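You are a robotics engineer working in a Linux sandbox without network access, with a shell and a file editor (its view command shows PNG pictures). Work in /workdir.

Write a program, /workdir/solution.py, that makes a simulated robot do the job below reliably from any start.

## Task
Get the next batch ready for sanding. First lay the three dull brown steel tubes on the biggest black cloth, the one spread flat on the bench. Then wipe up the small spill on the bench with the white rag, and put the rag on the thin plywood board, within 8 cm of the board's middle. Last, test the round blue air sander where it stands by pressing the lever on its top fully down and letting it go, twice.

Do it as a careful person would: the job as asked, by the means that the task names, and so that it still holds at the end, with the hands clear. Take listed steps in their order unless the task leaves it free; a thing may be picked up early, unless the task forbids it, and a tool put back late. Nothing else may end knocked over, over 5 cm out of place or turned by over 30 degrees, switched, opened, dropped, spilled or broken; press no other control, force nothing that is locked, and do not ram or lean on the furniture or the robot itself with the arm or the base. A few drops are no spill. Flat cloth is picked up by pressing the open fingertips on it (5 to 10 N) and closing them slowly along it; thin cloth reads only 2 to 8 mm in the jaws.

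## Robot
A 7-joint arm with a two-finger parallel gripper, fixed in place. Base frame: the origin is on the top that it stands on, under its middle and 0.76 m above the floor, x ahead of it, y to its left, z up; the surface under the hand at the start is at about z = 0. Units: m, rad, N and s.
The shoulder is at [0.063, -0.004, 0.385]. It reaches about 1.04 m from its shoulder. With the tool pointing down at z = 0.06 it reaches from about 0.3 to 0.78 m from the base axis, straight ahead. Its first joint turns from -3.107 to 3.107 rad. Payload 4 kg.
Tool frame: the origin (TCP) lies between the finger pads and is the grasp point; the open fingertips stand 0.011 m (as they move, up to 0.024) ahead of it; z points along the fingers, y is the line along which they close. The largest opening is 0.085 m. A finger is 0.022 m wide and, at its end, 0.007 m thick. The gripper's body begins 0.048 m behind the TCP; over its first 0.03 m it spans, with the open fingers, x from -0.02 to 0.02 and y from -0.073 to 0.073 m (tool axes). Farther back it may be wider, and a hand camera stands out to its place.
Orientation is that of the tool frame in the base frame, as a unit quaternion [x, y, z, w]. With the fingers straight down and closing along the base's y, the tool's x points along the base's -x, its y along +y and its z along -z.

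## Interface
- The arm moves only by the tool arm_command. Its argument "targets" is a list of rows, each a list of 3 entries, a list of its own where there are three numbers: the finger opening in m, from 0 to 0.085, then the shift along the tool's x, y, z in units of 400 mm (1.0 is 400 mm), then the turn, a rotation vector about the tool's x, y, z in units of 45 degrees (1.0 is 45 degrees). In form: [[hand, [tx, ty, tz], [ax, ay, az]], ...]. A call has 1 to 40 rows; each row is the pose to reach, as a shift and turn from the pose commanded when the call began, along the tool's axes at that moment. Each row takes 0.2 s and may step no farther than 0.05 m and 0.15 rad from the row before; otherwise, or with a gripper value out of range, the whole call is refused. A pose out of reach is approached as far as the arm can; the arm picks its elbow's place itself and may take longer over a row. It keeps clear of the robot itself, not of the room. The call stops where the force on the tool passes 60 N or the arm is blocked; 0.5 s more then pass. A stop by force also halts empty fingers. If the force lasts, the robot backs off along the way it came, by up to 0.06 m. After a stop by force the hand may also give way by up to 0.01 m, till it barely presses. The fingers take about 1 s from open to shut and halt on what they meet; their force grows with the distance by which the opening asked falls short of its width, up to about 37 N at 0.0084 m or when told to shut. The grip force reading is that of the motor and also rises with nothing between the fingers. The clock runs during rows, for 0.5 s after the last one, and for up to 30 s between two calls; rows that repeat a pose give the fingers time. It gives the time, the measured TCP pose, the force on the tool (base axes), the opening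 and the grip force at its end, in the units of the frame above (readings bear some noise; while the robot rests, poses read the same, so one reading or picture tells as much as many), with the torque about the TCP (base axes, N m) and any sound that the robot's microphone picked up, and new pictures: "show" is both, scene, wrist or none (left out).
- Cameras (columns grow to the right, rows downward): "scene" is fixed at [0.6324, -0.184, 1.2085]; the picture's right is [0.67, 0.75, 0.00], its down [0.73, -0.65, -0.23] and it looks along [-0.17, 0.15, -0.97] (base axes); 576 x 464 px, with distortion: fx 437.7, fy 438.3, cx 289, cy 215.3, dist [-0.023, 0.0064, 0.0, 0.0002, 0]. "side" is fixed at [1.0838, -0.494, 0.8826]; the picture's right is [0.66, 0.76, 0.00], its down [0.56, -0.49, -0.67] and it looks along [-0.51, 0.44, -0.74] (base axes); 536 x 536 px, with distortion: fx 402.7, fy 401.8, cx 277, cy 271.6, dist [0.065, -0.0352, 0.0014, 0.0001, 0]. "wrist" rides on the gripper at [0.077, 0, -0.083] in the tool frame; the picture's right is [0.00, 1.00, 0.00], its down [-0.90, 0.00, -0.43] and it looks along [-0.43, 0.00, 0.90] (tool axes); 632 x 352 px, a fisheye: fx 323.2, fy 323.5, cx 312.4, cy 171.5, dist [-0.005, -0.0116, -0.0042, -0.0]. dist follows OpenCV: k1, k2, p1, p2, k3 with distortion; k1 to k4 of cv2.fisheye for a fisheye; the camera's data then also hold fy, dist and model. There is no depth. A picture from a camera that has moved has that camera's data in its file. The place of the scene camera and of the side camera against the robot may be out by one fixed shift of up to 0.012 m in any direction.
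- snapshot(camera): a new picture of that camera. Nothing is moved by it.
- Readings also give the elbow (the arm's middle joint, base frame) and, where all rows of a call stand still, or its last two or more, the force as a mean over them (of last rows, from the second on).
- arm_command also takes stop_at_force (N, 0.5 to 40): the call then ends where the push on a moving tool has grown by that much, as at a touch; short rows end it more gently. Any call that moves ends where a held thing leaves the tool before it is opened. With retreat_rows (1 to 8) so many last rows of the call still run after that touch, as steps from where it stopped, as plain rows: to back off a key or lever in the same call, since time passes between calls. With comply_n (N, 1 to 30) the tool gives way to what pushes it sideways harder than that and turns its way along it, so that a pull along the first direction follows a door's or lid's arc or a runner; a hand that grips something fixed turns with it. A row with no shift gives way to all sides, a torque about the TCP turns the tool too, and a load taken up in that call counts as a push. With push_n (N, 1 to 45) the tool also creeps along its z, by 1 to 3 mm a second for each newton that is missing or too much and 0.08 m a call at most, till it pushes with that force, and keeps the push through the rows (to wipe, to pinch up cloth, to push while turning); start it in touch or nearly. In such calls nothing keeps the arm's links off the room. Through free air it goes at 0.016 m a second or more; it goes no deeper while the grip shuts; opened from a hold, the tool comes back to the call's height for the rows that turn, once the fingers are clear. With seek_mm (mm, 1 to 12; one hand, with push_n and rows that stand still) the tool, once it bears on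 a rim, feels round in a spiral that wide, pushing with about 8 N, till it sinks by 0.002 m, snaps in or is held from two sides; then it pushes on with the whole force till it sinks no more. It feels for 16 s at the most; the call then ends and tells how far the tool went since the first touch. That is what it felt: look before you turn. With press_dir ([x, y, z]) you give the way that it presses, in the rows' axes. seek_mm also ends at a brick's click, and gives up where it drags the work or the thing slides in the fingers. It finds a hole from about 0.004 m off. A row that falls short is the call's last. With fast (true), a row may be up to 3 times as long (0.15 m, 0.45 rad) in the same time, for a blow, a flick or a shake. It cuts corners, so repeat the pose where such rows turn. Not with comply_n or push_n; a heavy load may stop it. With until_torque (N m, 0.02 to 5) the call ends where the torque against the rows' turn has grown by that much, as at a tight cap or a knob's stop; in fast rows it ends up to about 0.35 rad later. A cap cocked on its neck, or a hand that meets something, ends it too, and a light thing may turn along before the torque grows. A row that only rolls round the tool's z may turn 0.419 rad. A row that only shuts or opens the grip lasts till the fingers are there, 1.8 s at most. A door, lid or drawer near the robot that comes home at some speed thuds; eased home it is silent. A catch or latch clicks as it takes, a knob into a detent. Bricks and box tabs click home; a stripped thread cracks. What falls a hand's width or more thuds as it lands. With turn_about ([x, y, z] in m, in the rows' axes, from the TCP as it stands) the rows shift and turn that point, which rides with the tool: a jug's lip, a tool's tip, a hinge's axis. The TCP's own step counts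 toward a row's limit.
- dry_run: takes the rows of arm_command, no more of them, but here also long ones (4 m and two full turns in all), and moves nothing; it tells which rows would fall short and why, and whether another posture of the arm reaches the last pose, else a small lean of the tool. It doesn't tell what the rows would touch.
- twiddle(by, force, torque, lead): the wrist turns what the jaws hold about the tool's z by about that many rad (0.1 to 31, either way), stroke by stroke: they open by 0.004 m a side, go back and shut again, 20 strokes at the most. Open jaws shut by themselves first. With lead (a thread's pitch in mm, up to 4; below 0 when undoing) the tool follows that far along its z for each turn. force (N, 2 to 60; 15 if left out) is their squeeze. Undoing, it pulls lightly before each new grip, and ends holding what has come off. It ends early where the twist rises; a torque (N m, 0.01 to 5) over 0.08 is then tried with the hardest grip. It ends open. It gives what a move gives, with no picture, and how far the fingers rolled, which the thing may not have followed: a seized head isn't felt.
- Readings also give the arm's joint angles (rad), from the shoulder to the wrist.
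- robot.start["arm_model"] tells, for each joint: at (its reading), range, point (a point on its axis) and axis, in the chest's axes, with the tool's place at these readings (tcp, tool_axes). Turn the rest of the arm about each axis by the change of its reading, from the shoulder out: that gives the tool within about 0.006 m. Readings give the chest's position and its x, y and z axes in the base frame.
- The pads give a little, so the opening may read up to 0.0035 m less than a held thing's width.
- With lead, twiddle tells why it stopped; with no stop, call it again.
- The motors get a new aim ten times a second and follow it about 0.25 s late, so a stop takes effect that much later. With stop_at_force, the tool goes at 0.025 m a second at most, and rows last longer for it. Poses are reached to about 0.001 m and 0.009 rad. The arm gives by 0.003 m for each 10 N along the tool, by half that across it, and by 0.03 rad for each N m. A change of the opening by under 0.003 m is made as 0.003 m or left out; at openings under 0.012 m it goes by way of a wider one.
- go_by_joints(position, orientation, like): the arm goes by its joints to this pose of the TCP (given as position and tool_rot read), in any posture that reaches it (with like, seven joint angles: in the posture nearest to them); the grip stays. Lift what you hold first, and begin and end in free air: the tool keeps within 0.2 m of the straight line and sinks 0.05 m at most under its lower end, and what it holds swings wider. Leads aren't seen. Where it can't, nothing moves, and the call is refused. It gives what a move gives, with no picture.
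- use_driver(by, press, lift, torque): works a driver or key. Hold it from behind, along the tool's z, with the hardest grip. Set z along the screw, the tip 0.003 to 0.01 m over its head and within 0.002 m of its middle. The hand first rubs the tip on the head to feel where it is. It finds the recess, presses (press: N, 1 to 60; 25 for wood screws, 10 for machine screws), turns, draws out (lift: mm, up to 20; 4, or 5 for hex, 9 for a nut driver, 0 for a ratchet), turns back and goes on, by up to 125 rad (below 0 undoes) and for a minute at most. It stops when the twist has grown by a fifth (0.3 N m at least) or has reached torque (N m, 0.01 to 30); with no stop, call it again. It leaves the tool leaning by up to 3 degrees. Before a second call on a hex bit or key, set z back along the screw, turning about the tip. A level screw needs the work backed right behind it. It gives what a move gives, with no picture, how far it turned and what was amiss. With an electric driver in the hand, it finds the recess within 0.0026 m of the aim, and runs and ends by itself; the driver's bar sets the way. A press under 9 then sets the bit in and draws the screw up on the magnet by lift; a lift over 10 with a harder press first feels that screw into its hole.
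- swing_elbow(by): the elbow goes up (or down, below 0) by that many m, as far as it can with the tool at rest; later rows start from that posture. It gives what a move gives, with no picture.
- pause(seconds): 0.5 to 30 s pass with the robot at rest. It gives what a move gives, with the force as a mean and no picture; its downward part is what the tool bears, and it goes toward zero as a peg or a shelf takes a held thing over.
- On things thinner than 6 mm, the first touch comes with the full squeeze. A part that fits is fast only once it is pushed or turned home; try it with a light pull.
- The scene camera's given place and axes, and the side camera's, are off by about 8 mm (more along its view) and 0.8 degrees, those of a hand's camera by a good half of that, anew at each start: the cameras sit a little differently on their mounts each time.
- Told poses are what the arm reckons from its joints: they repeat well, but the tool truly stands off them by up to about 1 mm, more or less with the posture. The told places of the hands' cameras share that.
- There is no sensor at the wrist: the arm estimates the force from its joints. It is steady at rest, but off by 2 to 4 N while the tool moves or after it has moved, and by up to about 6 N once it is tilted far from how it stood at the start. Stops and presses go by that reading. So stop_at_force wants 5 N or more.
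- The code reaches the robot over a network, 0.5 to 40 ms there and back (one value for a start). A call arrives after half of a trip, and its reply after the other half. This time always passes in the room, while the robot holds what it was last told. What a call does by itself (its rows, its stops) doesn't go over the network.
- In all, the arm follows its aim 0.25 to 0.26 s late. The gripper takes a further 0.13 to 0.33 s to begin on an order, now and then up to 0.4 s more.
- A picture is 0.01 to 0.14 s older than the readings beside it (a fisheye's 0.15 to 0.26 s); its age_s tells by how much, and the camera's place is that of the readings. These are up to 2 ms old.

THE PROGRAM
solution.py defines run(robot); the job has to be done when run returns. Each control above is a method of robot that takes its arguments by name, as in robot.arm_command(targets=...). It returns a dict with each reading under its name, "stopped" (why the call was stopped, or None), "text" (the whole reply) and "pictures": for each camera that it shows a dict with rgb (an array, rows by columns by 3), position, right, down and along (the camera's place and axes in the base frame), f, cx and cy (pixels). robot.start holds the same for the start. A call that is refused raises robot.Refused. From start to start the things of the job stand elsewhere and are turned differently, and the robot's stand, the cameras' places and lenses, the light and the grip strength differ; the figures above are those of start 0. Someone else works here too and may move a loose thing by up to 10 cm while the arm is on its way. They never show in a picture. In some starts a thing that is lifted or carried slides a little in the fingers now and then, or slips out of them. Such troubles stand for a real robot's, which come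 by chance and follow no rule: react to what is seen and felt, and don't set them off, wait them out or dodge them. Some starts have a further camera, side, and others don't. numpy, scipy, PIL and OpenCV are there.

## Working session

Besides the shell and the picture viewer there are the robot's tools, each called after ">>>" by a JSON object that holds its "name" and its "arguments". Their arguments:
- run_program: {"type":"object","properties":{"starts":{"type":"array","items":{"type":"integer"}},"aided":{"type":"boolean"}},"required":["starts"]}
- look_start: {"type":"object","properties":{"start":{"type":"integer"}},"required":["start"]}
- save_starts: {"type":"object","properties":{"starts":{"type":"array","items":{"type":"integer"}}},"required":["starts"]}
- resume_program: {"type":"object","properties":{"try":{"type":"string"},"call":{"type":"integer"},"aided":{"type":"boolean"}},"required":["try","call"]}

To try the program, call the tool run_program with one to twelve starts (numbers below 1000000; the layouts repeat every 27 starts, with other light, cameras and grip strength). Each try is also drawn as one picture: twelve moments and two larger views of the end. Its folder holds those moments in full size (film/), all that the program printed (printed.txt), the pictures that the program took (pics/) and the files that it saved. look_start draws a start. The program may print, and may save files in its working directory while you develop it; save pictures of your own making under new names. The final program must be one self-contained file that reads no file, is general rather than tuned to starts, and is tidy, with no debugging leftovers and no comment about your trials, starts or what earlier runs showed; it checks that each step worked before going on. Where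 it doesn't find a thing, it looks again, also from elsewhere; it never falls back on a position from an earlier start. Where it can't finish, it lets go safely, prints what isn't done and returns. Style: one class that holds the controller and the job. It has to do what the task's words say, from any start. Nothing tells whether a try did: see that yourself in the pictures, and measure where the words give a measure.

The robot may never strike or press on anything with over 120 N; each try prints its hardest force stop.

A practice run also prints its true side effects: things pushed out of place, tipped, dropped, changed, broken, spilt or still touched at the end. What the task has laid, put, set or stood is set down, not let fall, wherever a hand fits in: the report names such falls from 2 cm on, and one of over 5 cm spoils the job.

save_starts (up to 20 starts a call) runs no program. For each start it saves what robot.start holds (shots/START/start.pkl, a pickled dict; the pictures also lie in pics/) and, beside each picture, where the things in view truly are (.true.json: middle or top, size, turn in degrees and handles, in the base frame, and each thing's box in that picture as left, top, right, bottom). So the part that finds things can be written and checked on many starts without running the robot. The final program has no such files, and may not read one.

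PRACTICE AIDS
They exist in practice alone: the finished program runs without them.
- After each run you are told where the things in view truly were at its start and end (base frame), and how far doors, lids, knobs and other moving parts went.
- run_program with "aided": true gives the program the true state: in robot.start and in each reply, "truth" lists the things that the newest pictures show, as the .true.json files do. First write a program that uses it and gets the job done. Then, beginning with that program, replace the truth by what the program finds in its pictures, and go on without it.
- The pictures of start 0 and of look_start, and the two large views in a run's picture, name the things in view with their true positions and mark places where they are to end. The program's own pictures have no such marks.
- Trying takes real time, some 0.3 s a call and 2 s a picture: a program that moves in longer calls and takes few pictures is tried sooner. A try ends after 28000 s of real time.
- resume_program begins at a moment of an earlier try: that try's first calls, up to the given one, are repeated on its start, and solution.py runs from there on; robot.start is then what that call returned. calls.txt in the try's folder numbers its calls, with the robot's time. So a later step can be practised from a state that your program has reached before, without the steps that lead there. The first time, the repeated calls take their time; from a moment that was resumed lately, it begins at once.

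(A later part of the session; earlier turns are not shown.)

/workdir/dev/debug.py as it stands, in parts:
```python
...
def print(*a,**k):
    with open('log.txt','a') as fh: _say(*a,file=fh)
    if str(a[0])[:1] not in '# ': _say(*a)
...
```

```bash
cd /workdir && sed -n 1200,1450p solution.py; python3 - <<'E'
import random,os
used={int(d.split('start')[-1]) for d in os.listdir('/workdir/runs') if 'start' in d and d.split('start')[-1].isdigit()}
lay=list(range(27)); random.shuffle(lay)
out=[]
for l in lay:
    while True:
        n=27*random.randrange(400,37000)+l
        if n not in used: break
    out.append(n)
print(out[:12]); print(out[12:24]); print(out[24:])
E
```

```text
            by_edge = over_cloth and np.linalg.norm(lead) > 0.04 and draws < 3
            if not self.pinch(rag, place, yaw, RAG_EDGE_OPENING if by_edge and attempt == 0 else RAG_OPENING):
                continue
            if by_edge and self.holds_rag():
                draws += 1
                self.draw_rag(rag, lead)
                continue
            self.glide(self.pos + 0.05 * UP, step=0.015)
            if self.holds_rag():
                self.travel(*self.tips_at(place, RAG_LIFT, yaw))
            if self.holds_rag():
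                return True
            self.missed_grasps.append(place)
            self.release_rag()
        return False

    def still_there(self, rag, view):
        """Whether a view shows the rag where it was seen before."""
        shown = self.from_above(view)[3] & self.grown(rag["mask"], 0.06) & ~self.mask_of("board")
        bright = np.logical_or(*self.colours(view))
        gone = shown & ~bright & ~self.grown(~rag["mask"], 0.022)
        new = shown & self.colours(view)[0] & ~self.grown(rag["mask"], 0.025)
        return self.without_specks(gone | new, 0.008).sum() * CELL ** 2 < 0.002

    def release_rag(self):
        """Opens the fingers, and notes that the rag is now to be looked for under the hand."""
        self.set_opening(RAG_OPENING)
        centre = self.pos[:2] + self.turned(self.rag_shape, self.hand_yaw()).mean(axis=0)
        self.things["rag"] = dict(self.things["rag"], centre=centre, mask=np.zeros(MAP_SHAPE, bool))
        self.rag_shape = None

    def rag_yaw(self, place, shape, layer):
        """The yaw at which the rag, spread round this place, covers the least of a map layer."""
        azimuth = self.angle_of(place - SHOULDER[:2])
        roll = np.linspace(-1.9, 1.9, 39)
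        cover = self.lookup(layer, place + self.turned(shape, azimuth + roll)).mean(axis=1)
        return azimuth + roll[np.argmin(cover + 0.04 * np.abs(roll - self.to_polar(self.pos, self.rot)[5]))]

    def pose_to_see_past_rag(self, places, view):
        """A pose with the rag over bare bench in which the hand camera sees most of these places."""
        room = self.distance_to(self.clutter | self.cloth)
        best, yaw = (np.inf, self.pos, self.rot), self.hand_yaw()
        for rise, distance, angle in zip(*self.combinations([0.03, 0.16], np.arange(0.08, 0.35, 0.06), np.arange(16) * np.pi / 8)):
            spot = places.mean(axis=0) + distance * self.heading(angle)
            if not 0.27 < self.radius_of(spot) < 0.68:
                continue
            pos, rot = self.tips_at(spot, RAG_LIFT + rise, yaw)
            turn = rot * self.rot.inv()
            moved = dict(view, position=pos + turn.apply(view["position"] - self.pos),
                         **{axis: turn.apply(view[axis]) for axis in ("right", "down", "along")})
            cost = (0.5 * distance + 0.3 * np.linalg.norm(pos - self.pos) + 2 * max(0.12 - self.lookup(room, spot), 0)
                    - 1.5 * self.sample(moved, places[None], 0.0)[1].mean())
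            if cost < best[0] and self.allows(pos, rot):
                best = cost, pos, rot
        return best[1:]

    def look_past_rag(self, place, radius):
        """Views of the hand camera that between them show the bench round a place, for all that the rag hides."""
        hidden = self.grid[::4, ::4][np.linalg.norm(self.grid[::4, ::4] - place, axis=-1) < radius]
        enough, views = 0.04 * len(hidden), [self.hand_view()]
        while len(views) < 4 and len(hidden) > enough and self.holds_rag():
            self.travel(*self.pose_to_see_past_rag(hidden, views[-1]))
            views.append(self.hand_view())
            hidden = hidden[~self.sample(views[-1], hidden[None], 0.0)[1][0]]
        return views[1:]

    def rub(self, place):
        """Wipes to and fro over a place, then across, then round in a closing spiral."""
        hard = self.clutter | self.mask_of("board") | (np.linalg.norm(self.grid - FOOT, axis=-1) < FOOT_RADIUS)
        yaw = self.rag_yaw(place, self.rag_shape, 2.0 * self.grown(hard, 0.05) + 0.6 * self.grown(self.hull(self.cloth), 0.03))
        lanes = np.array([[1, 0], [-1, 0], [-1, 0.5], [1, 0.5], [1, -0.5], [-1, -0.5]])
        turns = np.linspace(0, 1, 36)
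        spiral = self.heading(4.3 + 4.5 * np.pi * turns) * (1.05 - 0.8 * turns)[:, None]
        strokes = self.turned(WIPE_RADIUS * np.concatenate([lanes, lanes[:, ::-1], spiral]), self.angle_of(place - SHOULDER[:2]))
        room = self.distance_to(hard)
        for _ in range(6):
            strokes[self.lookup(room, place + strokes) < 0.035] *= 0.8
        pos, rot = self.tips_at(place, 0.0, yaw)
        start = pos + self.at_height(strokes[0], 0.0)
        if not (self.travel(start + RAG_LIFT * UP, rot) and self.glide(start + 0.018 * UP)):
            return False
        self.touch(start - 0.004 * UP)
        corners = self.pos + self.at_height(strokes - strokes[0], 0.0)
        rows = [(point, rot) for a, b in zip(corners, corners[1:])
                for point in np.linspace(a, b, int(np.ceil(np.linalg.norm(b - a) / 0.018)) + 1)[1:]]
        rubbed = self.holds_rag() and self.send(rows, push_n=WIPE_FORCE, press_dir=rot.inv().apply(-UP).tolist())
        if rubbed:
            self.wiped.append(place)
        if self.holds_rag():
            self.glide(self.pos + RAG_LIFT * UP)
        return rubbed

    def wipe_spill(self):
        """Wipes with the rag till the hand camera sees no more of the spill."""
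        if self.wet_place is None:
            spill = self.inspect("spill", 0.36)
            if spill is None:
                return False
            self.wet_place = spill["centre"]
            self.inspect("board", 0.45)
        for _ in range(6):
            if not self.holds_rag() and not self.pick_rag():
                return False
            rubbed = self.rub(self.wet_place)
            views = self.look_past_rag(self.things["spill"]["centre"], SMEAR_RANGE)
            if not self.holds_rag():
                self.release_rag()
            elif rubbed and self.looks_dry(views):
                return True
        return False

    def looks_dry(self, views):
        """Whether these views show the spill gone; if not, notes where to wipe next.
        A spot that has outlasted three wipes is a mark in the bench."""
        wet = np.unique(np.concatenate([self.find_smears(view, self.things["spill"]["centre"]) for view in views]), axis=0)
        wipes = (np.linalg.norm(wet[:, None] - np.reshape(self.wiped, (-1, 2)), axis=-1) < WIPE_RADIUS).sum(axis=1)
        wet = wet[wipes < 3]
        if len(wet) * SMEAR_CELL ** 2 < DRY_AREA:
            return True
        self.wet_place = wet[np.linalg.norm(wet - wet.mean(axis=0), axis=1).argmin()]
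        return False

    def check_work(self):
        """Looks over the bench and the cloth with the hand free, and makes good what is amiss."""
        for _ in range(3):
            self.travel(*self.viewpoint(self.things["spill"]["centre"], 0.4), WIDE_OPEN)
            if self.looks_dry([self.hand_view()]):
                return self.lay_tubes()
            if not (self.wipe_spill() and self.put_rag_on_board()):
                break
        return False

    def put_rag_on_board(self):
        """Sets the rag down with its middle over the board's, and measures where it came to lie."""
        if "board" not in self.things:
            return False
        distance = np.inf
        for _ in range(4):
            if not self.holds_rag() and not self.pick_rag():
                return False
            self.refit_board(self.look_past_rag(self.things["board"]["centre"], 0.09))
            self.lower_rag_onto_board()
            set_down = self.holds_rag()
            self.release_rag()
            rag = self.inspect("rag", 0.5)
            if rag is None:
                return False
            self.refit_board(self.all_views())
            distance = np.linalg.norm(rag["centre"] - self.things["board"]["centre"])
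            if set_down and distance < RAG_TOLERANCE:
                break
        return distance < 0.08

    def lower_rag_onto_board(self):
        middle = self.rag_shape.mean(axis=0)
        for _ in range(3):
            board = self.things["board"]
            yaw = self.rag_yaw(board["centre"], self.rag_shape - middle, ~board["mask"] + 3.0 * self.grown(self.clutter, 0.03))
            place = board["centre"] - self.turned(middle[None], yaw)[0]
            if not (self.holds_rag() and self.travel(*self.tips_at(place, RAG_LIFT, yaw))):
                break
            self.refit_board(self.all_views())
            if np.linalg.norm(self.things["board"]["centre"] - board["centre"]) < 0.025:
                break
        pos, rot = self.tips_at(place, BOARD_TOP, yaw)
        if self.holds_rag():
            self.send(self.route([self.to_polar(self.pos, self.rot), self.to_polar(pos + 0.018 * UP, rot)], 0.025))
        if self.holds_rag():
            self.touch(self.at_height(self.pos, pos[2] - 0.004))

    # ------------------------------------------------------------------ the sander

    def hover_over_lever(self):
        """Brings the shut fingertips over the lever's pad; the pose in which they just touch it, or None."""
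        sander = self.inspect("sander", 0.38)
        if sander is None:
            return None
        place = self.find_lever_pad(self.hand_view(), sander["centre"])
        place = sander["centre"] if place is None else place
        for _ in range(3):
            pos, rot = self.tips_at(place, LEVER_PAD_HEIGHT, self.angle_of(place - SHOULDER[:2]))
            self.travel(pos - 0.05 * rot.apply(UP), rot, 0.0)
            pad = self.find_lever_pad(self.hand_view(), place)
            if pad is None:
                return None
            if np.linalg.norm(pad - place) < 0.012:
                return self.at_height(pos[:2] + pad - place, LEVER_PAD_HEIGHT + self.tip_drop(rot.as_matrix(), 0.0))
            place = pad
        return None

    def press_lever(self, top):
        """Presses the lever till it yields no more and lets it go; True if it went all the way."""
        self.glide(top + 0.008 * UP, step=0.02, rest=1)
        idle = self.reading["wrist_force"][2]
        self.glide(top - (LEVER_TRAVEL - 0.003) * UP, step=0.003, stop_at_force=15.0)
        clicked, bottomed = "click" in self.reading["text"], False
        for _ in range(14):
            height = self.reading["position"][2]
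            moving = self.glide(self.pos - 0.003 * UP, step=0.0016)
            clicked |= "click" in self.reading["text"]
            depth, force = top[2] - self.reading["position"][2], self.reading["wrist_force"][2] - idle
            stalled = height - self.reading["position"][2] < 0.0007 and force > 10
            bottomed = (stalled or force > LEVER_FORCE_LIMIT) and (clicked or abs(depth - LEVER_TRAVEL) < 0.004)
            if bottomed or not moving or force > LEVER_FORCE_LIMIT or depth > LEVER_TRAVEL + 0.008:
                break
        self.glide(top + 0.022 * UP, step=0.007, rest=2)
        return bottomed

    def test_sander(self):
        presses = 0
        for _ in range(5):
            top = self.hover_over_lever()
            while top is not None and presses < 2 and self.press_lever(top):
                presses += 1
            if presses == 2:
                return True
        return False

    # ------------------------------------------------------------------ the job

    def withdraw(self):
        """Sets down whatever the hand still holds and lifts the hand clear."""
        if self.opening == 0 and self.reading["width"] > 0.0006:
            self.touch(self.at_height(self.pos, 0.02))
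            self.set_opening(0.04)
        self.rag_shape = None
        polar = self.to_polar(self.pos, self.rot)
        self.travel(*self.from_polar([polar[0], np.clip(polar[1], 0.38, 0.6), 0.32, 0.0, 0.0, polar[5]]))

    def run(self):
        steps = [("laying the three dull tubes on the black cloth", self.lay_tubes),
                 ("wiping up the spill", self.wipe_spill),
                 ("putting the rag on the plywood board", self.put_rag_on_board),
                 ("making sure that the bench is dry and the tubes are in place", self.check_work),
                 ("pressing the sander's lever twice", self.test_sander)]
        try:
            self.map_bench()
            while steps and steps[0][1]():
                steps.pop(0)
        except self.robot.Refused as refusal:
            print(f"The robot refused a move: {refusal}")
        self.withdraw()
        print("Not done: " + "; ".join(name for name, _ in steps) if steps else "The job is done.")


def run(robot):
    BenchJob(robot).run()
[344654, 422591, 182311, 490417, 54101, 199946, 452130, 766992, 261852, 886086, 953415, 587976]
[639760, 195046, 397414, 791270, 278939, 810640, 310186, 610266, 56254, 434993, 783895, 717434]
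[675588, 910742, 358677]
```

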